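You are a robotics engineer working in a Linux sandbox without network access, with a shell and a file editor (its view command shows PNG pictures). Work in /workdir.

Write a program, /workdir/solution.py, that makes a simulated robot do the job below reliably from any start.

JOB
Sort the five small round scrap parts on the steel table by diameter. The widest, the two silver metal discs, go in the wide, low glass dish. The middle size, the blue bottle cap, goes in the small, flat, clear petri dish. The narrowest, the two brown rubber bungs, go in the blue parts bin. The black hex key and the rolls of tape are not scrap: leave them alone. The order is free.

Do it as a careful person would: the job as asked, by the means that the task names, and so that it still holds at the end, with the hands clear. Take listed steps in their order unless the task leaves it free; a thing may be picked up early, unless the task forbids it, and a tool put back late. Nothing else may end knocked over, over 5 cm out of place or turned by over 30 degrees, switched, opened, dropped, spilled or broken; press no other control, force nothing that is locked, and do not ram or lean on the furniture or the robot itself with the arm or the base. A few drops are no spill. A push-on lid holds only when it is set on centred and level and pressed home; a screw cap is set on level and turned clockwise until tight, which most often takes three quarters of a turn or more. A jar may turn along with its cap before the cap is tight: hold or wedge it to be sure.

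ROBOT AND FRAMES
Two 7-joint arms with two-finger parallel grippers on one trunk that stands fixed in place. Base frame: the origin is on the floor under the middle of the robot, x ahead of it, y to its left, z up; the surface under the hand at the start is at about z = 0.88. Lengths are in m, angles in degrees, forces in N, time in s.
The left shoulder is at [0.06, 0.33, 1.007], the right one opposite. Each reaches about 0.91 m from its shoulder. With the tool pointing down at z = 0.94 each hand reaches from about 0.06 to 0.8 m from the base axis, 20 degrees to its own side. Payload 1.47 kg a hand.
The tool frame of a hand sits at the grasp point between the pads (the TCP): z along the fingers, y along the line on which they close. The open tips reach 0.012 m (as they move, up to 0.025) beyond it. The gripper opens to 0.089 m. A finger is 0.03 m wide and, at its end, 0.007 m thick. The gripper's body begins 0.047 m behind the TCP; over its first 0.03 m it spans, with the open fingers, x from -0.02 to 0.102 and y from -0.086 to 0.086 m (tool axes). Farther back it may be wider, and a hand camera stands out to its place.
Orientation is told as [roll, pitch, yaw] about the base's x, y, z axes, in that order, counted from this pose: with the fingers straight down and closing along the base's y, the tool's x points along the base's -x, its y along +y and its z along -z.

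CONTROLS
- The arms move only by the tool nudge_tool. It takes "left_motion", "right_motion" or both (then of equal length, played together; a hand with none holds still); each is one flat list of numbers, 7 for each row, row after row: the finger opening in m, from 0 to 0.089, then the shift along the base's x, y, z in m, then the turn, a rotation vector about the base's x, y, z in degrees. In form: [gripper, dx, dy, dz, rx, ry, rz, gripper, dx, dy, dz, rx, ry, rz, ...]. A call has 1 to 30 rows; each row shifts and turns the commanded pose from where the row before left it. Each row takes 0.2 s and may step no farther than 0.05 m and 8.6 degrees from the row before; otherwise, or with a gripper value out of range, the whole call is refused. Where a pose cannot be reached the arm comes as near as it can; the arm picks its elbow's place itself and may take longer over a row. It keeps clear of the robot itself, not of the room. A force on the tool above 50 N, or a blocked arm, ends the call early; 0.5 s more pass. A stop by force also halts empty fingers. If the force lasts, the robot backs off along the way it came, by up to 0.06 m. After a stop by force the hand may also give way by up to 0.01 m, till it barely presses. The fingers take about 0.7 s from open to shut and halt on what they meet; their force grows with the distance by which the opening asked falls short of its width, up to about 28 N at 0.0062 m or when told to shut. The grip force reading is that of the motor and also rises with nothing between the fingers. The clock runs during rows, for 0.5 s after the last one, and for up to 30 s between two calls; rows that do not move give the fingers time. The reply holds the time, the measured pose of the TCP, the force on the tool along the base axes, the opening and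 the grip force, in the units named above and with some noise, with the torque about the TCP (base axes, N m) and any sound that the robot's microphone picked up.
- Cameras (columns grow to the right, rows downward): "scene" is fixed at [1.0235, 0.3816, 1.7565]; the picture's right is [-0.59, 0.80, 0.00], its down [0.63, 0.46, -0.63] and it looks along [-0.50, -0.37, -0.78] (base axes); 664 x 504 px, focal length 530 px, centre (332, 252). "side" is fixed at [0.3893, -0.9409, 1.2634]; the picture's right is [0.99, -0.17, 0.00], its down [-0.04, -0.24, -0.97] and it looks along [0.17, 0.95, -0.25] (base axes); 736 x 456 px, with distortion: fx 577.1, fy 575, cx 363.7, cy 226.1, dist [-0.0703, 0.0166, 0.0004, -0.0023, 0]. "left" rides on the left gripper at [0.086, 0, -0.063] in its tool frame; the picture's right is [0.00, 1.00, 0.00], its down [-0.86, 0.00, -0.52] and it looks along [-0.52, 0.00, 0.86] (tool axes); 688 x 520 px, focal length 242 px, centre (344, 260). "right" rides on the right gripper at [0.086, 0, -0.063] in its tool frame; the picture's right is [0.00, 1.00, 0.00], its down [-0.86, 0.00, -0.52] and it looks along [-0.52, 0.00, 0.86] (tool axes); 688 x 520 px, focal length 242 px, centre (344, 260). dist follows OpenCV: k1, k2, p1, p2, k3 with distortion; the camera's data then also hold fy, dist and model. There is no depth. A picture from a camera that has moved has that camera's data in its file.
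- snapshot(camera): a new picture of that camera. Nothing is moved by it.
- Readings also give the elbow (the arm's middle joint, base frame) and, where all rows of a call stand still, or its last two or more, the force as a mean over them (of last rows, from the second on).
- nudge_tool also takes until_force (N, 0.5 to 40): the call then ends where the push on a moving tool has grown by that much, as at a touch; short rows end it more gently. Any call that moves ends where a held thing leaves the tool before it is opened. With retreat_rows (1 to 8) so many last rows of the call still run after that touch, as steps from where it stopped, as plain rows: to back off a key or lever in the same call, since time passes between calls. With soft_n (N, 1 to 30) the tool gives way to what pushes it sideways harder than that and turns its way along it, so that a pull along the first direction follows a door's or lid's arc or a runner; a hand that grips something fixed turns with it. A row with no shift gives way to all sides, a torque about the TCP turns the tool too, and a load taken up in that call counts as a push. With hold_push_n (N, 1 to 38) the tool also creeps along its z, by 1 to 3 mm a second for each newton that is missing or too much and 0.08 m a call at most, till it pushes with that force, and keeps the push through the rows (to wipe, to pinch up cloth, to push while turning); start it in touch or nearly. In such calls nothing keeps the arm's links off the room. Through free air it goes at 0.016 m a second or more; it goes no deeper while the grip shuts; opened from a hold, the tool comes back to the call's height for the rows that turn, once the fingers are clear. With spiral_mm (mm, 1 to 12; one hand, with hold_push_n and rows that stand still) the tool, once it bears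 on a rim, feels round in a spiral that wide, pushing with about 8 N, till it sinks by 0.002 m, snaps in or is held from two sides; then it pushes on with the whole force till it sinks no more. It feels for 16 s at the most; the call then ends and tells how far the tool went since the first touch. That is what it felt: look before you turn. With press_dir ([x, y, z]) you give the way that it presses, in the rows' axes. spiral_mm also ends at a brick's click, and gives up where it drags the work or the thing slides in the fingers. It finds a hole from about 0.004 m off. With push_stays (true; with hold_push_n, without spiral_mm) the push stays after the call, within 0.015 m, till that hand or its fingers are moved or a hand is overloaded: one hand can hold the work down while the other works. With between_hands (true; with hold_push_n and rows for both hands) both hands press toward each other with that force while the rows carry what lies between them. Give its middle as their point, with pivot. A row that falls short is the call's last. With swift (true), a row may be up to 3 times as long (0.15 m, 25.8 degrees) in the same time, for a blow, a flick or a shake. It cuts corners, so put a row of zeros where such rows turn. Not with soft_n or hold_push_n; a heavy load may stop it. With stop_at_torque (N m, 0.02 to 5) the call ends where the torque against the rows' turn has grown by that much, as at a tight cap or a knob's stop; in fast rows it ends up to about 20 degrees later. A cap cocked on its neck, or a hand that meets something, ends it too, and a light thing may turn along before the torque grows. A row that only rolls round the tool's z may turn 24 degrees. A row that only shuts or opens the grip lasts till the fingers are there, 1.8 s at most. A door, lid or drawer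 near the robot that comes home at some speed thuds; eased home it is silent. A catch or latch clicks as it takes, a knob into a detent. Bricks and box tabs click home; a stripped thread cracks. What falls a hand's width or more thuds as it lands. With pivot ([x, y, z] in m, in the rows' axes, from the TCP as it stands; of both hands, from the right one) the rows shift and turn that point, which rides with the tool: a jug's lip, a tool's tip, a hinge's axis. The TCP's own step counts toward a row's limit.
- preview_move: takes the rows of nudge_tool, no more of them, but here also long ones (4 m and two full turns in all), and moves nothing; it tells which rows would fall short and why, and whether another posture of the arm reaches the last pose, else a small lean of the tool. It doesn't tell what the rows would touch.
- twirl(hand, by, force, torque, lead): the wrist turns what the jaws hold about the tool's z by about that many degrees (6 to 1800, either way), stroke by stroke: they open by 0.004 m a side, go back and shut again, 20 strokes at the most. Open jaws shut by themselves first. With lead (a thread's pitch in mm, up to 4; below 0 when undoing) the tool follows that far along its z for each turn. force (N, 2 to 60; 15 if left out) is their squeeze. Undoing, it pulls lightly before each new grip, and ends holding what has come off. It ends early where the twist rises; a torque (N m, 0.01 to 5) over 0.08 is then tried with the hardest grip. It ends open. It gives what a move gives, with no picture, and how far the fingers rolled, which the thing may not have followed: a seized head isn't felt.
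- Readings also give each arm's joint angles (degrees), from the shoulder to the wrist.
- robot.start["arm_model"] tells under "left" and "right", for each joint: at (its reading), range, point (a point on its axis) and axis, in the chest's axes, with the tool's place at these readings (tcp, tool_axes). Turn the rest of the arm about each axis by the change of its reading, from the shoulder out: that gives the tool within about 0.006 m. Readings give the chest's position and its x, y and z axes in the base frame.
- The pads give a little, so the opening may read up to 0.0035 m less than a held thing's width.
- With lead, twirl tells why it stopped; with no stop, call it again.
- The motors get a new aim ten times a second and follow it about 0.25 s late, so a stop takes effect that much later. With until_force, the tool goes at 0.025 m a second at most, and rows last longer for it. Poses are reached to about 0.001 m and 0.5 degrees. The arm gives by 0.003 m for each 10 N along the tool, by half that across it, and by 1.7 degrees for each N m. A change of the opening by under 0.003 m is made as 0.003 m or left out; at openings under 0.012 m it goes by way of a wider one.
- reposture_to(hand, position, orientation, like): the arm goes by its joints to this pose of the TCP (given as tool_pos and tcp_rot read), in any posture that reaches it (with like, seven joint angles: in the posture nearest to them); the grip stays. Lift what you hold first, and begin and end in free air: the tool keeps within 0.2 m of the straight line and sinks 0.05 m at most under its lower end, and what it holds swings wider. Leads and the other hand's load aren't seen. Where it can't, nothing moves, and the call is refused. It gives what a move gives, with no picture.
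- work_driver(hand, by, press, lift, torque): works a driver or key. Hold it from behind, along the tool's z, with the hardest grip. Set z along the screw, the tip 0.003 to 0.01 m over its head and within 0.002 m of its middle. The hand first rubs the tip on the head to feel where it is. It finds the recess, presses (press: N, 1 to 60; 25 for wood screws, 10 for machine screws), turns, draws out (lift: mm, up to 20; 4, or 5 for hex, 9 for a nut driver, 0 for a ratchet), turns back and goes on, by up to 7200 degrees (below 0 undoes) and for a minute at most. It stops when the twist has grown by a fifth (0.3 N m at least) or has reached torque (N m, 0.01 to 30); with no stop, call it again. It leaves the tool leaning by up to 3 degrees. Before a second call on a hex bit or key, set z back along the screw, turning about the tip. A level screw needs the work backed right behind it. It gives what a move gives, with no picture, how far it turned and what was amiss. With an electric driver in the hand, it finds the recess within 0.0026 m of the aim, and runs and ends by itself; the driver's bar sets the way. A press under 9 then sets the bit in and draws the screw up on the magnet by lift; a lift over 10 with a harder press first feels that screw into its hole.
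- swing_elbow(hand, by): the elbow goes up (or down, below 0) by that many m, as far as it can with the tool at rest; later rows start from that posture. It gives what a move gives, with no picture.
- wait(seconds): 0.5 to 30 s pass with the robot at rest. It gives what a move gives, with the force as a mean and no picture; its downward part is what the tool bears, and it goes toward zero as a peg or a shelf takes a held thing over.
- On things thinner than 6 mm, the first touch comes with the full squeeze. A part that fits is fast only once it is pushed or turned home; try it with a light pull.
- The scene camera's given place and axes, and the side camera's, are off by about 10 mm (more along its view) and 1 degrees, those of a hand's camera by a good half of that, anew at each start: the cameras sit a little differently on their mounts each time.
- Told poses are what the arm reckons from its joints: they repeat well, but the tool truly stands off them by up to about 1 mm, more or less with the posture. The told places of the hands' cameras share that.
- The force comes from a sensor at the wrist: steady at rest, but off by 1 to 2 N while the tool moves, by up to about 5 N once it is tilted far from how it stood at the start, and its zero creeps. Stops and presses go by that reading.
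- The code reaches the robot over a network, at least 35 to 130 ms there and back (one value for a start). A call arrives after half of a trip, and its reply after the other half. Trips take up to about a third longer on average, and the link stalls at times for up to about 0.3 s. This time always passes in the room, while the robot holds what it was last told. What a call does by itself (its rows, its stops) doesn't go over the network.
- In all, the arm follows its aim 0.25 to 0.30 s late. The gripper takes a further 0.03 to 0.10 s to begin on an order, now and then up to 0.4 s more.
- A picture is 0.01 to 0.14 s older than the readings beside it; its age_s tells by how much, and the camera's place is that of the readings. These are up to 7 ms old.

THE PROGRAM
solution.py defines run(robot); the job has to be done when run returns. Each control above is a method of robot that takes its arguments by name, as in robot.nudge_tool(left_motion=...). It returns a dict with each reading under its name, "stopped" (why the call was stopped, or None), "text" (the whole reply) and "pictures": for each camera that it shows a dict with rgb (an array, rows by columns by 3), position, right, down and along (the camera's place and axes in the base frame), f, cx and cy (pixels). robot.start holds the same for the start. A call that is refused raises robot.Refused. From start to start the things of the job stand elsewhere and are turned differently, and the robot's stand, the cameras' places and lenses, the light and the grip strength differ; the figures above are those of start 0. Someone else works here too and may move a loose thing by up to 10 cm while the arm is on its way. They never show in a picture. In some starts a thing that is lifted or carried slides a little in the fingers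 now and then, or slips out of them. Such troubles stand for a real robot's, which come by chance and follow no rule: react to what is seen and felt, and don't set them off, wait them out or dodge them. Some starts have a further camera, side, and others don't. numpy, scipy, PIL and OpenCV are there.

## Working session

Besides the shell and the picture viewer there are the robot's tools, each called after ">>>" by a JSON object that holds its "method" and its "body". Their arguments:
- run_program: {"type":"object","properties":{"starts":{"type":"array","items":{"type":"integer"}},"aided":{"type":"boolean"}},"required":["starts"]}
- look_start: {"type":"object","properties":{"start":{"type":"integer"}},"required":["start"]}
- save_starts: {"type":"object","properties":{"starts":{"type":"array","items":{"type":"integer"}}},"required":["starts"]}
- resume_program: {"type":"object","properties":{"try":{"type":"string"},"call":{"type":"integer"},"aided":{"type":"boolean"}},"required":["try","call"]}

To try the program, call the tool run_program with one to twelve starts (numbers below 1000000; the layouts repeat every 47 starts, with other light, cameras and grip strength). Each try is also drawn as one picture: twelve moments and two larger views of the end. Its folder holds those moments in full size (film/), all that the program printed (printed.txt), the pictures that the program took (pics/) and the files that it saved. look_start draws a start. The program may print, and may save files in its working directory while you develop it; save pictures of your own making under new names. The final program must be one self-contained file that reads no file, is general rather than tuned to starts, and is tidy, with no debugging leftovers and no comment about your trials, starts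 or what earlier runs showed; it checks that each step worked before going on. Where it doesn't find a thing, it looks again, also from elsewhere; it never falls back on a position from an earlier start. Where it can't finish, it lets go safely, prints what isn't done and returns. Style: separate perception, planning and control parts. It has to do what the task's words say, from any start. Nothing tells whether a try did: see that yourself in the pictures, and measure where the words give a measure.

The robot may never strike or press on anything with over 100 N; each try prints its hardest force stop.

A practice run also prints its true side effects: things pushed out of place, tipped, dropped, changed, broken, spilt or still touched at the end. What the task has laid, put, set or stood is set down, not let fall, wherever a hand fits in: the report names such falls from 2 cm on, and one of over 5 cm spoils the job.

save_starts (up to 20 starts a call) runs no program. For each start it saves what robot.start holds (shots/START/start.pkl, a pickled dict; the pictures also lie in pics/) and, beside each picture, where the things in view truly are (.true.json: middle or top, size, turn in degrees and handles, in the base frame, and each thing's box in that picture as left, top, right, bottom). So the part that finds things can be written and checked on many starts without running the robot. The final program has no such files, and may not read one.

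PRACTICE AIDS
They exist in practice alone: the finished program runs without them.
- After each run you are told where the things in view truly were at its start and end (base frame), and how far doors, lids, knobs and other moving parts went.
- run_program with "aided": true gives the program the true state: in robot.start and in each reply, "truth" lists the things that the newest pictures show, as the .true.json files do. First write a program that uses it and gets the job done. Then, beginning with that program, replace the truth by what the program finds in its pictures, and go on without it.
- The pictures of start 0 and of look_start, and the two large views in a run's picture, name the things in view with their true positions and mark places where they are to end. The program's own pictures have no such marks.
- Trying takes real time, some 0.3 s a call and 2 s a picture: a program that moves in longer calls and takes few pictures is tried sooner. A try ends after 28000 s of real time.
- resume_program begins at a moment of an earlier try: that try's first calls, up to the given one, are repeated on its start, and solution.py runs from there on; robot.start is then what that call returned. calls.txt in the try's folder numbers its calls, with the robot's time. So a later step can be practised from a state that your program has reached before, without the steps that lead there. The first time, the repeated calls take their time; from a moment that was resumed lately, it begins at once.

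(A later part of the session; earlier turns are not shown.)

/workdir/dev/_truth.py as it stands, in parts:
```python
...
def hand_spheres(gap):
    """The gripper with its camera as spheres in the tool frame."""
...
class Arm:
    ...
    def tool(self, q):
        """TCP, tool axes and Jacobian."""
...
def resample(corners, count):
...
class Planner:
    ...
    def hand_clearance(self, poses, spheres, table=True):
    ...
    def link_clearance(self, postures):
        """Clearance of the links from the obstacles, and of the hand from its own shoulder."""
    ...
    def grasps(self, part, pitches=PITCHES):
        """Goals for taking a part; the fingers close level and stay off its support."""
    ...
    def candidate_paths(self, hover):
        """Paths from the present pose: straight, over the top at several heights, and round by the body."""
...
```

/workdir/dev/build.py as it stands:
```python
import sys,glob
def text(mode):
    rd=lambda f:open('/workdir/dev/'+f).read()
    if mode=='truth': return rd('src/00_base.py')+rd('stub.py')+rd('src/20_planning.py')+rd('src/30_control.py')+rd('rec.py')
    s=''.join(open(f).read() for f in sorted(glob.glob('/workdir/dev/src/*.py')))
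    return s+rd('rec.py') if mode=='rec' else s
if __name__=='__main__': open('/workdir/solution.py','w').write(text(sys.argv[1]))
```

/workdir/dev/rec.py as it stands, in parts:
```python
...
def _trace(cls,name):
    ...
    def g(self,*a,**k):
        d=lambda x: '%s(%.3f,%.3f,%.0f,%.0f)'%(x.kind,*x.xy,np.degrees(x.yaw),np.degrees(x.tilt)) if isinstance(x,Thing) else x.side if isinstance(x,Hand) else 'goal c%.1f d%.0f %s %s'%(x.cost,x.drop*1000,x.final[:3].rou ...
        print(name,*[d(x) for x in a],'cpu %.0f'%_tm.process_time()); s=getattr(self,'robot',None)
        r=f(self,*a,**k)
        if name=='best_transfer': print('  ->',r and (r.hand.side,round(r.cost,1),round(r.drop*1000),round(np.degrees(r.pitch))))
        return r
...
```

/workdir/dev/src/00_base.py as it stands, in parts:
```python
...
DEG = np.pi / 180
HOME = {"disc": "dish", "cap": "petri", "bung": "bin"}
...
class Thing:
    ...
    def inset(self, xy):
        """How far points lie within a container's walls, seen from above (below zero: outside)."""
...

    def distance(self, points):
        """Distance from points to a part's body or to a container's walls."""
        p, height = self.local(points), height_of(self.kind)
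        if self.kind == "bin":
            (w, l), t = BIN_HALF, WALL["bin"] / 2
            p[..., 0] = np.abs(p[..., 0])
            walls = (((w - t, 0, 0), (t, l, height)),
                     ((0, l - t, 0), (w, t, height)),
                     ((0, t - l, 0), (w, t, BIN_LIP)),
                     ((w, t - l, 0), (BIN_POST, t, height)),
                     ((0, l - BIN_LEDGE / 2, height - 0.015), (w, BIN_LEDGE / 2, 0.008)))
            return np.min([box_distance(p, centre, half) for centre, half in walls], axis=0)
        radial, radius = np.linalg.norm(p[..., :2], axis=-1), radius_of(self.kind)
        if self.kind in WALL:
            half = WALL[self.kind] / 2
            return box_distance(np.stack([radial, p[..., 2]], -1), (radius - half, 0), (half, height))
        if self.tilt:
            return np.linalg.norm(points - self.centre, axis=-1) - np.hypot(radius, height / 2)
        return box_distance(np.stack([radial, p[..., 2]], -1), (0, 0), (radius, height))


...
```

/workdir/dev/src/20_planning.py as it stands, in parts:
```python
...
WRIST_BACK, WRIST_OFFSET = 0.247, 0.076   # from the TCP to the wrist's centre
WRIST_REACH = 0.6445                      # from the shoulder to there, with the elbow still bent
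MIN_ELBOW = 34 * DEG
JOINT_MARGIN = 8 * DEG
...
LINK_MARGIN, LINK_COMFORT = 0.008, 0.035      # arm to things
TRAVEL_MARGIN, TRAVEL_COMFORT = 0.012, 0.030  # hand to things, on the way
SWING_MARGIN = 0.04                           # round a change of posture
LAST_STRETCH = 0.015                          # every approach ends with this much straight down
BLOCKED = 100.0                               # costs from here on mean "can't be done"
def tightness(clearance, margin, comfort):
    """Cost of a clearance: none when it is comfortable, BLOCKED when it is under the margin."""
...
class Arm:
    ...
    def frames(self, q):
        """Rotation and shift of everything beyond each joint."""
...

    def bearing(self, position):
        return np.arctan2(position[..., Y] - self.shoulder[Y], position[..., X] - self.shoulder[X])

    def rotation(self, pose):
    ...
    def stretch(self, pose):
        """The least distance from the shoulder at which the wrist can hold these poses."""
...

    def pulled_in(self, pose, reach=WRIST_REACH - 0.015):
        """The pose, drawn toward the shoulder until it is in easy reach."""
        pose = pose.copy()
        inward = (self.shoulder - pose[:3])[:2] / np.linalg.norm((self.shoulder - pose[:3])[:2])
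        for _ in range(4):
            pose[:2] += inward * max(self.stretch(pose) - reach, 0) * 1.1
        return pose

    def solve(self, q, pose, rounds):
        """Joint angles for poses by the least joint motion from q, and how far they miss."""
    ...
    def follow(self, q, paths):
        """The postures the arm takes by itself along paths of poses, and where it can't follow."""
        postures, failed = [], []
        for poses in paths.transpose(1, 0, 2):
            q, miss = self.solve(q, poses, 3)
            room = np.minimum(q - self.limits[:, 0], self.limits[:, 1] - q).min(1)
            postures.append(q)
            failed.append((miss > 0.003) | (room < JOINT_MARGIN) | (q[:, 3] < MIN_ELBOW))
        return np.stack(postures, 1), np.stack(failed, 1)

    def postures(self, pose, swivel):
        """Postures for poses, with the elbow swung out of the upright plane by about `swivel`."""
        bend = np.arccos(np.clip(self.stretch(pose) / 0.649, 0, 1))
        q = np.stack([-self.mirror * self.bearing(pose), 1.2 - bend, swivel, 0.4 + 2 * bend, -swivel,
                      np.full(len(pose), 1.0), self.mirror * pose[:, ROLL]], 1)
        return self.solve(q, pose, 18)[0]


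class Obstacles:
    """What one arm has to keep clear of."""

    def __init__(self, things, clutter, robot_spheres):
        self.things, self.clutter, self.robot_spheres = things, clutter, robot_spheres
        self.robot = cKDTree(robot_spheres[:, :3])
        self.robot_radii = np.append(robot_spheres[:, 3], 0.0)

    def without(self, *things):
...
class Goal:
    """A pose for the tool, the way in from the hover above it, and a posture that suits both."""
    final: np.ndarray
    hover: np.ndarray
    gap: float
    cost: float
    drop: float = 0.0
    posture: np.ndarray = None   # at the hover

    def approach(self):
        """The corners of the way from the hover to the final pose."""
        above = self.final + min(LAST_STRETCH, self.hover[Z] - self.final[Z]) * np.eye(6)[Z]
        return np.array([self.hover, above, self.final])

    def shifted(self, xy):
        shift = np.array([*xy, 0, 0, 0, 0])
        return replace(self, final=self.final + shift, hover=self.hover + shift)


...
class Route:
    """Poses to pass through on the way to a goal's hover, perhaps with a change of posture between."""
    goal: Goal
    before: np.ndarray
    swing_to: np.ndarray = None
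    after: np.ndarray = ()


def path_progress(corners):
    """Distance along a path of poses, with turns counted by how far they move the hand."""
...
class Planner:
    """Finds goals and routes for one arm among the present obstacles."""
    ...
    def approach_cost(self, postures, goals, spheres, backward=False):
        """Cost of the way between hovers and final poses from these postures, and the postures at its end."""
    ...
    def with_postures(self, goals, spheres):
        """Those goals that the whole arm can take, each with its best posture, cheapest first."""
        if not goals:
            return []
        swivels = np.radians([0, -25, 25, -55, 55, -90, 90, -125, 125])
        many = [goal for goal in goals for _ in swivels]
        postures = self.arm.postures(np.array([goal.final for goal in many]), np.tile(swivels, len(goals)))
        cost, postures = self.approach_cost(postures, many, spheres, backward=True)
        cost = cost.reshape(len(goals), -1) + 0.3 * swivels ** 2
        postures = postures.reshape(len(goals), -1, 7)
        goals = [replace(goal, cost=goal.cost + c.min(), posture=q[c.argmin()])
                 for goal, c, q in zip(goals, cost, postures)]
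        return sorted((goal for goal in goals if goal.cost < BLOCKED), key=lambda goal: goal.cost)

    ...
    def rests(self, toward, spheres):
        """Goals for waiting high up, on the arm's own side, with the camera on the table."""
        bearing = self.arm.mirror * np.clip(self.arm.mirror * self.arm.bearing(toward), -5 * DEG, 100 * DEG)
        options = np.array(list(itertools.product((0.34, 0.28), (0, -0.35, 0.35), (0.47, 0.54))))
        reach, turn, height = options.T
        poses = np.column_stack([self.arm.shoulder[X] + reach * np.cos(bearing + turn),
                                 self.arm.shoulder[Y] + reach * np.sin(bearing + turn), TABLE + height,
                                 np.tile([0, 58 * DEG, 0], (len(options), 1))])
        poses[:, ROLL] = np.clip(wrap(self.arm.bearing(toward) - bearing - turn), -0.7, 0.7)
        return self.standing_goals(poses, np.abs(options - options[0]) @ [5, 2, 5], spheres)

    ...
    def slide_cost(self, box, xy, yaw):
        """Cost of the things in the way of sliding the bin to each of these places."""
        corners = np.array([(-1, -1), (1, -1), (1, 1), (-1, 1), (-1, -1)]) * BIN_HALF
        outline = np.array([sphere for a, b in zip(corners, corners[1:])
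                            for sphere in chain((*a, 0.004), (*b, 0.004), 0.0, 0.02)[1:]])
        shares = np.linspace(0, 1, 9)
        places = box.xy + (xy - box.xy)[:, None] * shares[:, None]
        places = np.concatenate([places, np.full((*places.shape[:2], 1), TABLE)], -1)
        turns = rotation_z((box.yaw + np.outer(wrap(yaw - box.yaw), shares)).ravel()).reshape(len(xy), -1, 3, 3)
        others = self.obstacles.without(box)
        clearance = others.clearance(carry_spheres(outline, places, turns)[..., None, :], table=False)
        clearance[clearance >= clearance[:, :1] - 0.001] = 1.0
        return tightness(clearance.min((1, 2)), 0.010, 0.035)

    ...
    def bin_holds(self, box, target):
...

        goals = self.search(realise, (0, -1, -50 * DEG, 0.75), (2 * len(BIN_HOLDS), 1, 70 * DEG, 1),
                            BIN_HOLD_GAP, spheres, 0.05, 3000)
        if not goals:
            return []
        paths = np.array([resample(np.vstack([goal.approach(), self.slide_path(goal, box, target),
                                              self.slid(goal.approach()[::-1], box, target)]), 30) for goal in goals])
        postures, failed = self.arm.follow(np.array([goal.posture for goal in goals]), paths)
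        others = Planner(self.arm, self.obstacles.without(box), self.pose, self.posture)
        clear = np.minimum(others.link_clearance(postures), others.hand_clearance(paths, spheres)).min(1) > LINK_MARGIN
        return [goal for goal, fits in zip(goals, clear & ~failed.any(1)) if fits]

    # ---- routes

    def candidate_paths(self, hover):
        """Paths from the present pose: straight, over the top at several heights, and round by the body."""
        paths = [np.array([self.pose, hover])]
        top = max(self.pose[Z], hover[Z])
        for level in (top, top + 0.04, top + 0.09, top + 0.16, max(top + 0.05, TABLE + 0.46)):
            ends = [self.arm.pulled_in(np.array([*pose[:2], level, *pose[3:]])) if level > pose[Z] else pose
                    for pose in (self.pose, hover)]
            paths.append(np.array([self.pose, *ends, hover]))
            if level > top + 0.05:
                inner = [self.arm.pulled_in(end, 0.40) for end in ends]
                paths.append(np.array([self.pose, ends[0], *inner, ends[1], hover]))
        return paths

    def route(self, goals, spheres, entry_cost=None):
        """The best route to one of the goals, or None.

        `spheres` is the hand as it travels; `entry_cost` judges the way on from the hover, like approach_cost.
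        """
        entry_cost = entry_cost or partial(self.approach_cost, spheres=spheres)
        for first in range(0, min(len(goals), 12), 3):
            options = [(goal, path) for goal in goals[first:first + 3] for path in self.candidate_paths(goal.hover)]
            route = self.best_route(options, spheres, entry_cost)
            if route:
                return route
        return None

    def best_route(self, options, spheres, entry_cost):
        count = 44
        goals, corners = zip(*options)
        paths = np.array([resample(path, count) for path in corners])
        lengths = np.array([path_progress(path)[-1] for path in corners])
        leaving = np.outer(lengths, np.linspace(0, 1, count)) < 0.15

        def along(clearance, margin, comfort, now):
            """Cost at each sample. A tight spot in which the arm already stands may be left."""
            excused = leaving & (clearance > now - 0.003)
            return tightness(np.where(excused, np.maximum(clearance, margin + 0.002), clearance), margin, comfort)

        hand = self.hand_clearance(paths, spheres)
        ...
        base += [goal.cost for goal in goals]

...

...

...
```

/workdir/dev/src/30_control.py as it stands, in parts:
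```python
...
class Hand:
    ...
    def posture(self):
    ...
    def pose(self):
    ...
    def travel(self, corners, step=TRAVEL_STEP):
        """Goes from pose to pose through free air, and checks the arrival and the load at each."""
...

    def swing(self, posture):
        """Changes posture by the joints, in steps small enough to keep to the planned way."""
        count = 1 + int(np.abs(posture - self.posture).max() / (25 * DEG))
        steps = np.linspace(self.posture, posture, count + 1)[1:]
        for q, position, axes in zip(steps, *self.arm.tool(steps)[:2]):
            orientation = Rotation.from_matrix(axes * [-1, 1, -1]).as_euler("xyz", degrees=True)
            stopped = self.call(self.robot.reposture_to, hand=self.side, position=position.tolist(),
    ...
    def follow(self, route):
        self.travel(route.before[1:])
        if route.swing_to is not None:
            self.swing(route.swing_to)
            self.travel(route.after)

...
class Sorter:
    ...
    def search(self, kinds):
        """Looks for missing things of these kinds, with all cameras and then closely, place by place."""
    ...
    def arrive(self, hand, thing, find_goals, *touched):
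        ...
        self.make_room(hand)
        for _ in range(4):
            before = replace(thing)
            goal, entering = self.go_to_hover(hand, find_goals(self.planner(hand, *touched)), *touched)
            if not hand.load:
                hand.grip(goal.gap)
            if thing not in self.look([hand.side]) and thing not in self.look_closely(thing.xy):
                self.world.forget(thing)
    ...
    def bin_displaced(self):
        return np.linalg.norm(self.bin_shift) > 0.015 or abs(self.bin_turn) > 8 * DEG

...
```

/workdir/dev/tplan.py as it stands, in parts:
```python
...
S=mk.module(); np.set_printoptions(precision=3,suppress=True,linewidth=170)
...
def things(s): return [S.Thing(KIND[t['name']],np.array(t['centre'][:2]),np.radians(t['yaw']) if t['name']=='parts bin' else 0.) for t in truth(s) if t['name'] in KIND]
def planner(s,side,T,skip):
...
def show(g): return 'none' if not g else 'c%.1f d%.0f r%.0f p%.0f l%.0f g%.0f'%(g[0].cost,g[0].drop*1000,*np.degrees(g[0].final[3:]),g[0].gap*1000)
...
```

```bash
pkill -f fake.py; tail -12 /tmp/fake0.txt | cut -c1-200; echo; grep -v '  #.* snap' /tmp/fake26.txt | sed -n 15,40p | cut -c1-170; echo;  grep -v '  #.* snap' /tmp/fake22.txt | grep -A25 -m1 '^draw_bin'| cut -c1-170; grep -B3 -m1 "slid back" /tmp/fake22.txt
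```

```text
  #127 snap side
Traceback (most recent call last):
  File "/workdir/dev/_truth.py", line 1351, in run
    try: _run(r)
         ~~~~^^^
  File "/workdir/dev/_truth.py", line 1311, in run
    sorter.report()
    ~~~~~~~~~~~~~^^
  File "/workdir/dev/_truth.py", line 1304, in report
    undone += ["the bin is not back in its place"] * self.bin_displaced()
              ~~~~~~~~~~~~~~~~~~~~~~~~~~~~~~~~~~~~~^~~~~~~~~~~~~~~~~~~~~~
TypeError: can't multiply sequence by non-int of type 'numpy.bool'

  #14 nudge r n4 g0.000 t20 [0.484, -0.141, 0.9846] [14, -2, 10, 116, 0, 66, -22] gap 0.047 F 0  
set_down right goal c2.2 d0 [ 0.484 -0.141  0.915] [21.  0.  0.] 0.882 cpu 1019
enter goal c2.2 d0 [ 0.484 -0.141  0.915] [21.  0.  0.] cpu 1019
  #16 nudge r n6 g0.000 F t22 [0.484, -0.141, 0.9206] [14, 2, 10, 123, 0, 55, -21] gap 0.047 F 0  
  #17 nudge r n7 g0.000 F t24 [0.4839, -0.1411, 0.9106] [14, 3, 10, 124, 0, 54, -21] gap 0.047 F 0  
  #18 nudge r n1 g0.055 t24 [0.4839, -0.1411, 0.9106] [14, 3, 10, 124, 0, 54, -21] gap 0.055 F 0  
  #19 nudge r n2 g0.055 t25 [0.484, -0.141, 0.9297] [14, 1, 10, 122, 0, 57, -21] gap 0.055 F 0  
  #20 nudge r n4 g0.055 t27 [0.4839, -0.1411, 0.9846] [14, -2, 10, 116, 0, 66, -22] gap 0.055 F 0  
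sort disc(0.615,0.262,0,0) cpu 1019
best_transfer disc(0.615,0.262,0,0) dish(0.456,0.145,0,0) cpu 1019
  -> ('left', np.float64(1.5), 0, 0)
take left disc(0.615,0.262,0,0) -0.0 cpu 1021
  #22 nudge r n12 g0.055 t29 [0.3991, -0.3005, 1.35] [10, -49, -12, 118, 23, 62, -37] gap 0.055 F 0  
Trouble: the left arm has no free way there.
recover cpu 1024
survey cpu 1024
sort disc(0.615,0.262,0,0) cpu 1024
best_transfer disc(0.615,0.262,0,0) dish(0.456,0.145,0,0) cpu 1024
  -> ('left', np.float64(1.5), 0, 0)
take left disc(0.615,0.262,0,0) -0.0 cpu 1026
Trouble: the left arm has no free way there.
recover cpu 1028
survey cpu 1028
sort disc(0.615,0.262,0,0) cpu 1029
best_transfer disc(0.615,0.262,0,0) dish(0.456,0.145,0,0) cpu 1029
  -> ('left', np.float64(1.5), 0, 0)

draw_bin_closer bin(0.928,0.144,-78,0) bung(0.436,-0.033,0,0) cpu 893
slide_bin left bin(0.928,0.144,-78,0) [-0.089  0.033] 0.001 cpu 898
  #59 nudge l n2 g0.040 t72 [0.4088, 0.2778, 1.0928] [65, -34, -40, 118, -21, 90, -9] gap 0.04 F 0  
  #60 nudge l n13 g0.040 t75 [0.8274, 0.1988, 1.0928] [38, 52, -58, 49, 36, 59, 12] gap 0.04 F 0  
  #61 nudge l n2 g0.040 t76 [0.8317, 0.1982, 1.0528] [41, 54, -58, 56, 37, 53, 10] gap 0.04 F 0  
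enter goal c0.6 d0 [0.855 0.203 1.003] [21. 36.  0.] cpu 900
  #63 nudge l n5 g0.040 F t77 [0.8546, 0.203, 1.0028] [37, 59, -55, 52, 39, 49, 11] gap 0.04 F 0  
  #64 nudge l n1 g0.000 t78 [0.8546, 0.203, 1.0028] [37, 59, -55, 52, 39, 49, 11] gap 0.003 F 0  
  #65 nudge l n12 g0.000 F t81 [0.7659, 0.2357, 1.0028] [57, 42, -62, 90, 38, 35, 1] gap 0.003 F 0  
  #66 nudge l n1 g0.040 t82 [0.7659, 0.2357, 1.0028] [57, 42, -62, 90, 38, 35, 1] gap 0.04 F 0  
  #67 nudge l n1 g0.040 t82 [0.766, 0.2357, 1.0178] [57, 42, -63, 89, 37, 37, 2] gap 0.04 F 0  
  #68 nudge l n3 g0.040 t83 [0.7429, 0.2308, 1.0528] [64, 37, -68, 92, 33, 39, 4] gap 0.04 F 0  
sort bung(0.436,-0.033,0,0) cpu 900
best_transfer bung(0.436,-0.033,0,0) bin(0.839,0.177,-78,0) cpu 900
  -> ('left', np.float64(1.4), 0, 0)
take left bung(0.436,-0.033,0,0) 0.0 cpu 904
  #73 nudge l n2 g0.040 t84 [0.7429, 0.2308, 1.0928] [63, 36, -70, 87, 31, 45, 5] gap 0.04 F 0  
  #74 nudge l n12 g0.040 t87 [0.436, -0.033, 1.0928] [101, 22, -72, 84, 21, 89, 6] gap 0.04 F 0  
  #75 nudge l n4 g0.040 t89 [0.436, -0.033, 0.9855] [105, 23, -71, 101, 23, 72, 4] gap 0.04 F 0  
  #76 nudge l n1 g0.059 t89 [0.436, -0.033, 0.9855] [105, 23, -71, 101, 23, 72, 4] gap 0.059 F 0  
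enter goal c0.0 d0 [ 0.436 -0.033  0.915] [20.  0.  0.] cpu 905
  #78 nudge l n7 g0.059 F t91 [0.436, -0.033, 0.9155] [102, 27, -66, 108, 28, 63, 0] gap 0.059 F 0  
  #79 nudge l n1 g0.000 t92 [0.436, -0.033, 0.9155] [102, 27, -66, 108, 28, 63, 0] gap 0.033 F 0  
  #80 nudge l n1 g0.000 t93 [0.436, -0.033, 0.9305] [103, 26, -68, 107, 27, 65, 1] gap 0.033 F 0  
  #81 nudge l n4 g0.000 t94 [0.436, -0.033, 0.9854] [105, 23, -71, 101, 23, 72, 4] gap 0.033 F 0  
  #82 nudge l n3 g0.000 t95 [0.436, -0.033, 1.0735] [103, 21, -72, 88, 20, 86, 6] gap 0.033 F 0  
  #106 nudge l n10 g0.045 t133 [0.8282, 0.2081, 1.0773] [36, 63, -75, 38, 47, 70, 98] gap 0.045 F 0  
  #107 snap left
put_bin_back cpu 921
Trouble: the bin can't be slid back.
```

```bash
cd /workdir/dev; grep -m3 '#' /tmp/fake26.txt; cat > t3.py <<'E'
from tplan import *
s=26; T=things(s); part=[t for t in T if t.kind=='disc' and t.xy[1]>.2][0]
P=planner(s,'left',T,part); A=P.arm
import re
q=np.radians(eval(re.search(r'\] (\[.*?\])',[l for l in open('/tmp/fake26.txt') if '#1 ' in l][0]).group(1)))
p,R,_=A.tool(q[None]); P.pose=A.pose(p[0],R[0],q); P.posture=q; print(P.pose, P.obstacles.clutter.box.xy)
g=P.grasps(part); print([show([x]) for x in g[:3]],np.degrees(g[0].posture).round())
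for c in P.candidate_paths(g[0].hover):
    path=S.resample(c,44); f,fail=A.follow(q[None],path[None]); b,bf=A.follow(g[0].posture[None],path[None,::-1])
    print(len(c),c[:,2].max().round(2),'hand',P.hand_clearance(path,S.hand_spheres(.05)).min().round(3),'fw',P.link_clearance(f).min().round(3),fail.sum(),np.degrees(f[0,-1]).round(),'bw',P.link_clearance(b).min().round(3),bf.sum(),np.degrees(b[0,-1]).round())
E
python t3.py
```

```text
  #1 nudge l n23 g0.089 t5 [0.3986, 0.2996, 1.3499] [3, -48, -10, 117, 30, 65, -42] gap 0.089 F 0  
  #2 nudge r n23 g0.089 t10 [0.399, -0.3006, 1.35] [12, -50, -13, 118, 21, 61, -35] gap 0.089 F 0  
  #3 snap scene
[ 0.396  0.3    1.351 -0.492  1.02  -0.015] [0.438 0.435]
['c0.8 d0 r-28 p0 l0 g50', 'c0.8 d0 r-25 p0 l0 g50', 'c0.8 d0 r-24 p-0 l0 g50'] [ 64.  54. -91.  89.  54.  91. -60.]
2 1.35 hand -0.014 fw -0.002 0 [  4.  17.   4.  93.  -1.  70. -27.] bw 0.02 0 [ 109.   50. -167.  112.   73.  105.  -67.]
4 1.35 hand 0.019 fw 0.004 0 [  5.  17.   2.  93.  -1.  70. -27.] bw 0.048 0 [ 104.   50. -166.  112.   76.  108.  -68.]
4 1.39 hand 0.005 fw 0.005 0 [  7.  17.   1.  93.  -0.  70. -28.] bw 0.046 2 [ 101.   51. -165.  112.   77.  110.  -69.]
4 1.44 hand -0.005 fw -0.075 31 [ -18.  108. -206.   89.  232.  149.    4.] bw 0.043 19 [230. -64.  16. 113. 112. 151. 295.]
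6 1.44 hand 0.004 fw -0.103 37 [ 185.  -68.  -68.   29. -290.  249. -562.] bw 0.029 38 [190. -76.  20. 118. 207. 167. 361.]
4 1.51 hand -0.013 fw -0.031 35 [ 194.  -65.  -76.   29. -287.  252. -209.] bw -0.178 29 [  58.   62. -163.  112. -255.  145.  -68.]
6 1.51 hand 0.01 fw -0.49 38 [-343.   17.  -11.   93.    4.   70.  330.] bw 0.037 40 [-159.  -40. -322.   76. -114.  189. -694.]
4 1.4 hand 0.005 fw 0.005 1 [  8.  17.  -1.  93.   0.  70. -28.] bw 0.045 3 [ 78. -72. -24. 116. -43.  73.  12.]
```

```bash
cd /workdir/dev; python - <<'E'
p='/workdir/dev/src/20_planning.py'; s=open(p).read()
i=s.index("    # ---- routes\n")
s=s[:i]+'''    # ---- routes

    def candidate_paths(self, hover, detours):
        """Paths from the present pose: straight, and over the top at several heights, or by random detours."""
        paths = [np.array([self.pose, hover])]
        low, top = sorted((self.pose[Z], hover[Z]))
        for level in (top, top + 0.04, top + 0.09, top + 0.16, (low + top) / 2, low + 0.06):
            ends = [self.arm.pulled_in(np.array([*pose[:2], level, *pose[3:]])) if level > pose[Z] else pose
                    for pose in (self.pose, hover)]
            paths.append(np.array([self.pose, *ends, hover]))
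        if not detours:
            return paths
        detoured = []
        for index in self.random.integers(1, len(paths), detours):
            path = paths[index]
            via = path[1] + self.random.uniform(0.1, 0.9) * (path[2] - path[1])
            via += self.random.normal(size=6) * (0.12, 0.12, 0.05, 0.2, 0.15, 0)
            detoured.append(np.insert(path, 2, self.arm.pulled_in(via), axis=0))
        return detoured

    def route(self, goals, spheres, entry_cost=None):
        """The best route to one of the goals, or None.

        `spheres` is the hand as it travels; `entry_cost` judges the way on from the hover, like approach_cost.
        """
        entry_cost = entry_cost or partial(self.approach_cost, spheres=spheres)
        best = None
        for first, detours in ((0, 0), (0, 25), (3, 0), (6, 0), (3, 25), (9, 0), (0, 80)):
            options = [(goal, path) for goal in goals[first:first + 3]
                       for path in self.candidate_paths(goal.hover, detours)]
            route = options and self.best_route(options, spheres, entry_cost)
            if route and (not best or route.cost < best.cost):
                best = route
            if best and (detours or first or best.cost < goals[0].cost + 3.5):
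                break
        return best

    def best_route(self, options, spheres, entry_cost):
        """The cheapest of the (goal, path) options, with a swing of the elbow on the way if that helps."""
        shares = np.linspace(0, 1, 40)
        paths = np.array([resample(corners, len(shares)) for _, corners in options])
        lengths = np.array([path_progress(corners)[-1] for _, corners in options])
        leaving = np.outer(lengths, shares) < 0.15

        def along(clearance, margin, comfort, now, leaving):
            """Cost at each sample. A tight spot in which the arm already stands may be left."""
            excused = leaving & (clearance > now - 0.003)
            return tightness(np.where(excused, np.maximum(clearance, margin + 0.002), clearance), margin, comfort)

        hand = self.hand_clearance(paths, spheres)
        base = along(hand, TRAVEL_MARGIN, TRAVEL_COMFORT, hand[0, 0], leaving).max(1) + 1.5 * lengths
        base += [goal.cost + 0.05 * len(corners) for goal, corners in options]
        index = np.argsort(base)[:20]
        index = index[base[index] < BLOCKED]
        if not len(index):
            return None
        links_now = self.link_clearance(self.posture[None])[0]

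        def arm_costs(index, postures, poses):
            """The postures along poses, the arm's cost at each, and the cost of the last one at the goal."""
            postures, failed = self.arm.follow(postures, poses)
            cost = along(self.link_clearance(postures), LINK_MARGIN, LINK_COMFORT, links_now, leaving[index])
            goals = [options[i][0] for i in index]
            planned = np.array([goal.posture for goal in goals])
            strain = 10 * np.sum((self.arm.elbow(postures[:, -1]) - self.arm.elbow(planned)) ** 2, axis=1)
            entry = entry_cost(postures[:, -1], goals)[0]
            return postures, cost + BLOCKED * (failed & ~leaving[index]), entry + strain

        postures, way_cost, end_cost = arm_costs(index, np.tile(self.posture, (len(index), 1)), paths[index])
        total = base[index] + way_cost.max(1) + end_cost
        route = Route(options[index[total.argmin()]][0], total.min(), options[index[total.argmin()]][1])
        so_far = np.maximum.accumulate(way_cost, axis=1)
        stops = [(k, sample) for k in range(len(index)) for sample in (0, 8, 16, 24, 32, 39)
                 if hand[index[k], sample] > SWING_MARGIN and so_far[k, sample] < BLOCKED][:12]
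        if stops and (way_cost.max(1) + end_cost)[total.argmin()] > options[0][0].entry_cost + 1.2:
            k, sample = np.repeat(np.array(stops), 2, axis=0).T
            swings, failed = self.arm.swings(postures[k, sample], paths[index[k], sample], np.tile([-1, 1], len(stops)))
            swing_cost = tightness(self.link_clearance(swings), min(2 * LINK_MARGIN, links_now), LINK_COMFORT)
            swing_cost = np.maximum.accumulate(swing_cost + BLOCKED * failed, axis=1)
            row, step = np.nonzero((swing_cost < BLOCKED) & (np.arange(swings.shape[1]) % 2 == 1))
            k, sample = k[row], sample[row]
            if len(row):
                rest = paths[index[k][:, None], np.maximum(np.arange(len(shares)), sample[:, None])]
                _, way_cost, end_cost = arm_costs(index[k], swings[row, step], rest)
                way_cost = np.max([way_cost.max(1), so_far[k, sample], swing_cost[row, step]], axis=0)
                total = base[index[k]] + way_cost + end_cost + 0.6 + 0.03 * step
                best = total.argmin()
                if total[best] < route.cost:
                    (goal, corners), pose = options[index[k[best]]], rest[best, 0]
                    passed = path_progress(corners) < lengths[index[k[best]]] * shares[sample[best]]
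                    route = Route(goal, total[best], np.vstack([corners[passed], pose]),
                                  swings[row[best], :step[best] + 1], np.vstack([pose, corners[~passed]]))
        return route if route.cost < BLOCKED else None
'''
s=s.replace('''    goal: Goal
    before: np.ndarray
    swing_to: np.ndarray = None
    after: np.ndarray = ()''','''    goal: Goal
    cost: float
    before: np.ndarray
    swing: np.ndarray = ()   # postures for the last pose of `before`
    after: np.ndarray = ()''')
s=s.replace("perhaps with a change of posture between.","perhaps with a swing of the elbow between.")
s=s.replace('''    posture: np.ndarray = None   # at the hover
''','''    posture: np.ndarray = None   # at the hover
    entry_cost: float = 0.0      # the share of the cost that is due to the way in
''')
s=s.replace('''        cost = cost.reshape(len(goals), -1) + 0.3 * swivels ** 2
        postures = postures.reshape(len(goals), -1, 7)
        goals = [replace(goal, cost=goal.cost + c.min(), posture=q[c.argmin()])
''','''        cost = cost.reshape(len(goals), -1) + 0.3 * swivels ** 2
        postures = postures.reshape(len(goals), -1, 7)
        goals = [replace(goal, cost=goal.cost + c.min(), posture=q[c.argmin()], entry_cost=c.min())
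''')
s=s.replace("base += [goal.cost + 0.05 * len(corners) for goal, corners in options]","base += [goal.cost - goal.entry_cost + 0.05 * len(corners) for goal, corners in options]")
s=s.replace("SWING_MARGIN = 0.04                           # round a change of posture","SWING_MARGIN = 0.03                           # hand to things, while the elbow swings")
s=s.replace('''        for _ in range(4):
            pose[:2] += inward * max(self.stretch(pose) - reach, 0) * 1.1
        return pose
''','''        for _ in range(4):
            wrist = pose[:3] - WRIST_BACK * self.rotation(pose)[:, 2]
            room = (self.shoulder - wrist)[:2] @ inward - 0.2
            pose[:2] += inward * max(min(1.1 * (self.stretch(pose) - WRIST_REACH + 0.015), room), 0)
        return pose
''')
s=s.replace("def pulled_in(self, pose, reach=WRIST_REACH - 0.015):","def pulled_in(self, pose):")
s=s.replace('''            q, miss = self.solve(q, poses, 3)
            room = np.minimum(q - self.limits[:, 0], self.limits[:, 1] - q).min(1)
            postures.append(q)
            failed.append((miss > 0.003) | (room < JOINT_MARGIN) | (q[:, 3] < MIN_ELBOW))
        return np.stack(postures, 1), np.stack(failed, 1)
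''','''            q, miss = self.solve(q, poses, 3)
            postures.append(q)
            failed.append((miss > 0.003) | self.strained(q))
        return np.stack(postures, 1), np.stack(failed, 1)

    def swings(self, q, pose, direction):
        """The postures, step by step, as the elbow swings round with the tool at rest, and where it can't."""
        postures, failed = [], []
        heading = np.linalg.svd(self.tool(q)[2])[2][:, -1] * direction[:, None]
        for _ in range(12):
            free = np.linalg.svd(self.tool(q)[2])[2][:, -1]
            heading = free * np.sign(np.sum(free * heading, axis=1, keepdims=True))
            q, miss = self.solve(q + 0.32 * heading, pose, 2)
            postures.append(q)
            failed.append((miss > 0.003) | self.strained(q))
        return np.stack(postures, 1), np.stack(failed, 1)

    def strained(self, q):
        room = np.minimum(q - self.limits[:, 0], self.limits[:, 1] - q).min(1)
        return (room < JOINT_MARGIN) | (q[:, 3] < MIN_ELBOW)
''')
s=s.replace('''    def bearing(self, position):''','''    def elbow(self, q):
        turns, shifts = self.frames(q)
        return turns[:, 3] @ self.points[3] + shifts[:, 3]

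    def bearing(self, position):''')
s=s.replace("others = self.obstacles.without(box)\n","others = self.obstacles.without(box, *box.contents(self.obstacles.things))\n")
s=s.replace("others = Planner(self.arm, self.obstacles.without(box), self.pose, self.posture)","others = Planner(self.arm, self.obstacles.without(box), self.pose, self.posture)")
s=s.replace("options = np.array(list(itertools.product((0.34, 0.28), (0, -0.35, 0.35), (0.47, 0.54))))","options = np.array(list(itertools.product((0.39, 0.33), (0, -0.35, 0.35), (0.47, 0.53))))")
s=s.replace("np.tile([0, 58 * DEG, 0], (len(options), 1))","np.tile([0, 50 * DEG, 0], (len(options), 1))")
open(p,'w').write(s)
p='/workdir/dev/src/00_base.py'; s=open(p).read()
s=s.replace('''    def distance(self, points):
        """Distance from points to a part's''','''    def contents(self, things):
        return [thing for thing in things if thing.kind in HOME and self.inset(thing.xy) > 0]

    def distance(self, points):
        """Distance from points to a part's''')
open(p,'w').write(s)
p='/workdir/dev/src/30_control.py'; s=open(p).read()
s=s.replace('''    def swing(self, posture):
        """Changes posture by the joints, in steps small enough to keep to the planned way."""
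        count = 1 + int(np.abs(posture - self.posture).max() / (25 * DEG))
        steps = np.linspace(self.posture, posture, count + 1)[1:]
        for q, position, axes in zip(steps, *self.arm.tool(steps)[:2]):
''','''    def swing(self, postures):
        """Swings the elbow by the joints, in steps small enough for the tool to stay put."""
        for q, position, axes in zip(postures, *self.arm.tool(postures)[:2]):
''')
s=s.replace('''        self.travel(route.before[1:])
        if route.swing_to is not None:
            self.swing(route.swing_to)
''','''        self.travel(route.before)
        if len(route.swing):
            self.swing(route.swing[1::2])
''')
s=s.replace("return np.linalg.norm(self.bin_shift) > 0.015 or abs(self.bin_turn) > 8 * DEG","return bool(np.linalg.norm(self.bin_shift) > 0.015 or abs(self.bin_turn) > 8 * DEG)")
open(p,'w').write(s)
E
sed -i 's/if isinstance(x,(np.ndarray,float)) else/if isinstance(x,float) or isinstance(x,np.ndarray) and x.ndim==1 else/' rec.py
export OMP_NUM_THREADS=1 OPENBLAS_NUM_THREADS=1
(python fake.py q 26 2 4 6 8 > /tmp/a.txt 2>&1 & sleep 2; python fake.py q 11 19 17 3 0 > /tmp/b.txt 2>&1; wait); cat /tmp/a.txt /tmp/b.txt | sort -n | cut -c1-330
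```

```text
0 cpu 36 t 141 clutter 0.030 falls [-5, -4, -1, -4, 3, 28, -3] bin 0.001 {'swing': 1, 'slide_bin': 2, 'hand_over': 0, '  #': 124} ['All five parts are sorted.']
2 cpu 29 t 132 clutter 0.031 falls [-5, -4, -3, 2, 4] bin 0.000 {'swing': 2, 'slide_bin': 0, 'hand_over': 0, '  #': 107} ['All five parts are sorted.']
3 cpu 38 t 146 clutter 0.018 falls [-6, -4, -1, 27, -4, 4, -3] bin 0.001 {'swing': 1, 'slide_bin': 2, 'hand_over': 0, '  #': 128} ['All five parts are sorted.']
4 cpu 34 t 149 clutter 0.007 falls [-5, -4, -1, -3, 2, 3, -3] bin 0.001 {'swing': 2, 'slide_bin': 2, 'hand_over': 0, '  #': 130} ['All five parts are sorted.']
6 cpu 36 t 179 clutter 0.020 falls [-6, -4, -3, -4, 2, 12, -3] bin 0.001 {'swing': 5, 'slide_bin': 2, 'hand_over': 0, '  #': 139} ['All five parts are sorted.']
8 cpu 36 t 151 clutter 0.037 falls [-5, -4, -1, -4, 3, 7, -3] bin 0.001 {'swing': 1, 'slide_bin': 2, 'hand_over': 0, '  #': 124} ['All five parts are sorted.']
11 cpu 40 t 166 clutter 0.031 falls [-5, -4, -4, -3, 4, 15, -3] bin 0.001 {'swing': 3, 'slide_bin': 2, 'hand_over': 0, '  #': 136} ['All five parts are sorted.']
17 cpu 35 t 154 clutter 0.009 falls [-5, -4, -4, -4, 3, 20, -3] bin 0.001 {'swing': 2, 'slide_bin': 2, 'hand_over': 0, '  #': 134} ['All five parts are sorted.']
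19 cpu 30 t 150 clutter 0.029 falls [-5, -4, -7, -2, 31, 19] bin 0.000 {'swing': 4, 'slide_bin': 0, 'hand_over': 1, '  #': 125} ['All five parts are sorted.']
26 cpu 25 t 128 clutter 0.031 falls [-5, -4, -2, 0, 0] bin 0.000 {'swing': 2, 'slide_bin': 0, 'hand_over': 0, '  #': 103} ['All five parts are sorted.']
```

```bash
cd /workdir/dev; python build.py truth; grep -E "^(set_down|  ->|slide_bin|draw)" /tmp/fake0.txt /tmp/fake3.txt /tmp/fake19.txt /tmp/fake17.txt | cut -c1-150
```

```text
/tmp/fake0.txt:  -> ('left', np.float64(2.9), 0, 0)
/tmp/fake0.txt:set_down left goal c2.2 d0 [ 0.477 -0.147  0.915] [-27.  -0.   0.] 0.882 cpu 146
/tmp/fake0.txt:  -> ('left', np.float64(0.7), 0, 0)
/tmp/fake0.txt:set_down left goal c0.0 d0 [0.494 0.17  0.916] [-23.  -0.   0.] 0.883 cpu 150
/tmp/fake0.txt:  -> ('left', np.float64(1.9), 0, 4)
/tmp/fake0.txt:set_down left goal c2.0 d0 [0.466 0.222 0.921] [-42.  -3.   0.] 0.883 cpu 153
/tmp/fake0.txt:  -> ('left', np.float64(12.8), 34, 0)
/tmp/fake0.txt:draw_bin_closer bin(0.833,0.044,35,0) bung(0.552,0.000,0,0) cpu 157
/tmp/fake0.txt:slide_bin left bin(0.833,0.044,35,0) [-0.046  0.017] -0.018 cpu 160
/tmp/fake0.txt:  -> ('left', np.float64(4.7), 5, 0)
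/tmp/fake0.txt:set_down left goal c1.1 d0 [0.805 0.045 0.923] [ 13.  26. -18.] 0.883 cpu 168
/tmp/fake0.txt:  -> ('left', np.float64(9.9), 15, 24)
/tmp/fake0.txt:set_down left goal c9.0 d22 [0.789 0.09  0.949] [ 91.  11. -21.] 0.883 cpu 174
/tmp/fake0.txt:slide_bin left bin(0.787,0.061,34,0) [ 0.046 -0.017] 0.018 cpu 177
/tmp/fake3.txt:  -> ('right', np.float64(2.9), 0, 0)
/tmp/fake3.txt:set_down right goal c2.2 d0 [ 0.521 -0.185  0.915] [20. -0.  0.] 0.882 cpu 109
/tmp/fake3.txt:  -> ('left', np.float64(1.5), 0, 0)
/tmp/fake3.txt:set_down left goal c0.0 d0 [0.484 0.122 0.916] [-28.  -0.   0.] 0.883 cpu 112
/tmp/fake3.txt:  -> ('left', np.float64(0.8), 0, 0)
/tmp/fake3.txt:set_down left goal c1.0 d0 [0.534 0.087 0.919] [-1.  6.  0.] 0.883 cpu 116
/tmp/fake3.txt:  -> ('right', np.float64(4.6), 0, 0)
/tmp/fake3.txt:set_down right goal c8.6 d20 [ 0.812 -0.083  0.944] [-145.  -20.   18.] 0.883 cpu 123
/tmp/fake3.txt:  -> ('right', np.float64(13.4), 32, 0)
/tmp/fake3.txt:draw_bin_closer bin(0.811,-0.078,56,0) bung(0.551,-0.348,0,0) cpu 127
/tmp/fake3.txt:slide_bin right bin(0.811,-0.078,56,0) [-0.039 -0.024] 0.001 cpu 130
/tmp/fake3.txt:  -> ('right', np.float64(8.1), 18, 0)
/tmp/fake3.txt:set_down right goal c4.4 d0 [ 0.803 -0.164  0.923] [-134.    4.   36.] 0.883 cpu 139
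/tmp/fake3.txt:slide_bin right bin(0.772,-0.102,56,0) [0.039 0.024] -0.001 cpu 142
/tmp/fake19.txt:  -> ('right', np.float64(2.9), 0, 0)
/tmp/fake19.txt:set_down right goal c2.2 d0 [ 0.477 -0.284  0.915] [15. -0.  0.] 0.882 cpu 44
/tmp/fake19.txt:  -> ('left', np.float64(1.6), 0, -6)
/tmp/fake19.txt:set_down left goal c0.3 d0 [0.531 0.063 0.916] [12. -0.  0.] 0.883 cpu 48
/tmp/fake19.txt:  -> None
/tmp/fake19.txt:set_down left goal c0.2 d0 [ 0.467 -0.126  0.918] [-4. 36.  0.] 0.88 cpu 55
/tmp/fake19.txt:  -> ('left', np.float64(2.3), 0, 0)
/tmp/fake19.txt:set_down left goal c3.0 d0 [0.478 0.087 0.918] [10. -4.  0.] 0.883 cpu 58
/tmp/fake19.txt:  -> ('right', np.float64(6.7), 9, 0)
/tmp/fake19.txt:set_down right goal c9.7 d26 [ 0.799 -0.231  0.949] [-1. 18. -5.] 0.883 cpu 65
/tmp/fake19.txt:  -> ('right', np.float64(6.0), 7, 0)
/tmp/fake19.txt:set_down right goal c8.2 d13 [ 0.839 -0.195  0.936] [30. 21. -9.] 0.883 cpu 69
/tmp/fake17.txt:  -> ('left', np.float64(2.9), 0, 18)
/tmp/fake17.txt:set_down left goal c2.0 d0 [ 0.629 -0.142  0.918] [-17.  15.   0.] 0.882 cpu 74
/tmp/fake17.txt:  -> ('left', np.float64(1.4), 0, 0)
/tmp/fake17.txt:set_down left goal c0.0 d0 [0.56  0.114 0.916] [-17.  -0.   0.] 0.883 cpu 77
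/tmp/fake17.txt:  -> ('left', np.float64(2.7), 0, 7)
/tmp/fake17.txt:set_down left goal c2.8 d0 [0.591 0.067 0.918] [-25.   6.   0.] 0.883 cpu 82
/tmp/fake17.txt:  -> ('left', np.float64(12.5), 32, 0)
/tmp/fake17.txt:draw_bin_closer bin(0.875,-0.013,-147,0) bung(0.469,-0.053,0,0) cpu 85
/tmp/fake17.txt:slide_bin left bin(0.875,-0.013,-147,0) [-0.09  -0.002] 0.306 cpu 88
/tmp/fake17.txt:  -> ('left', np.float64(1.0), 0, 0)
/tmp/fake17.txt:set_down left goal c1.0 d0 [ 0.767 -0.033  0.923] [-90.  11.  26.] 0.883 cpu 96
/tmp/fake17.txt:  -> ('right', np.float64(7.9), 8, 26)
/tmp/fake17.txt:set_down right goal c7.4 d15 [0.767 0.042 0.942] [ 40.  18. -19.] 0.883 cpu 101
/tmp/fake17.txt:slide_bin left bin(0.785,-0.015,-129,0) [0.09  0.002] -0.306 cpu 103
```

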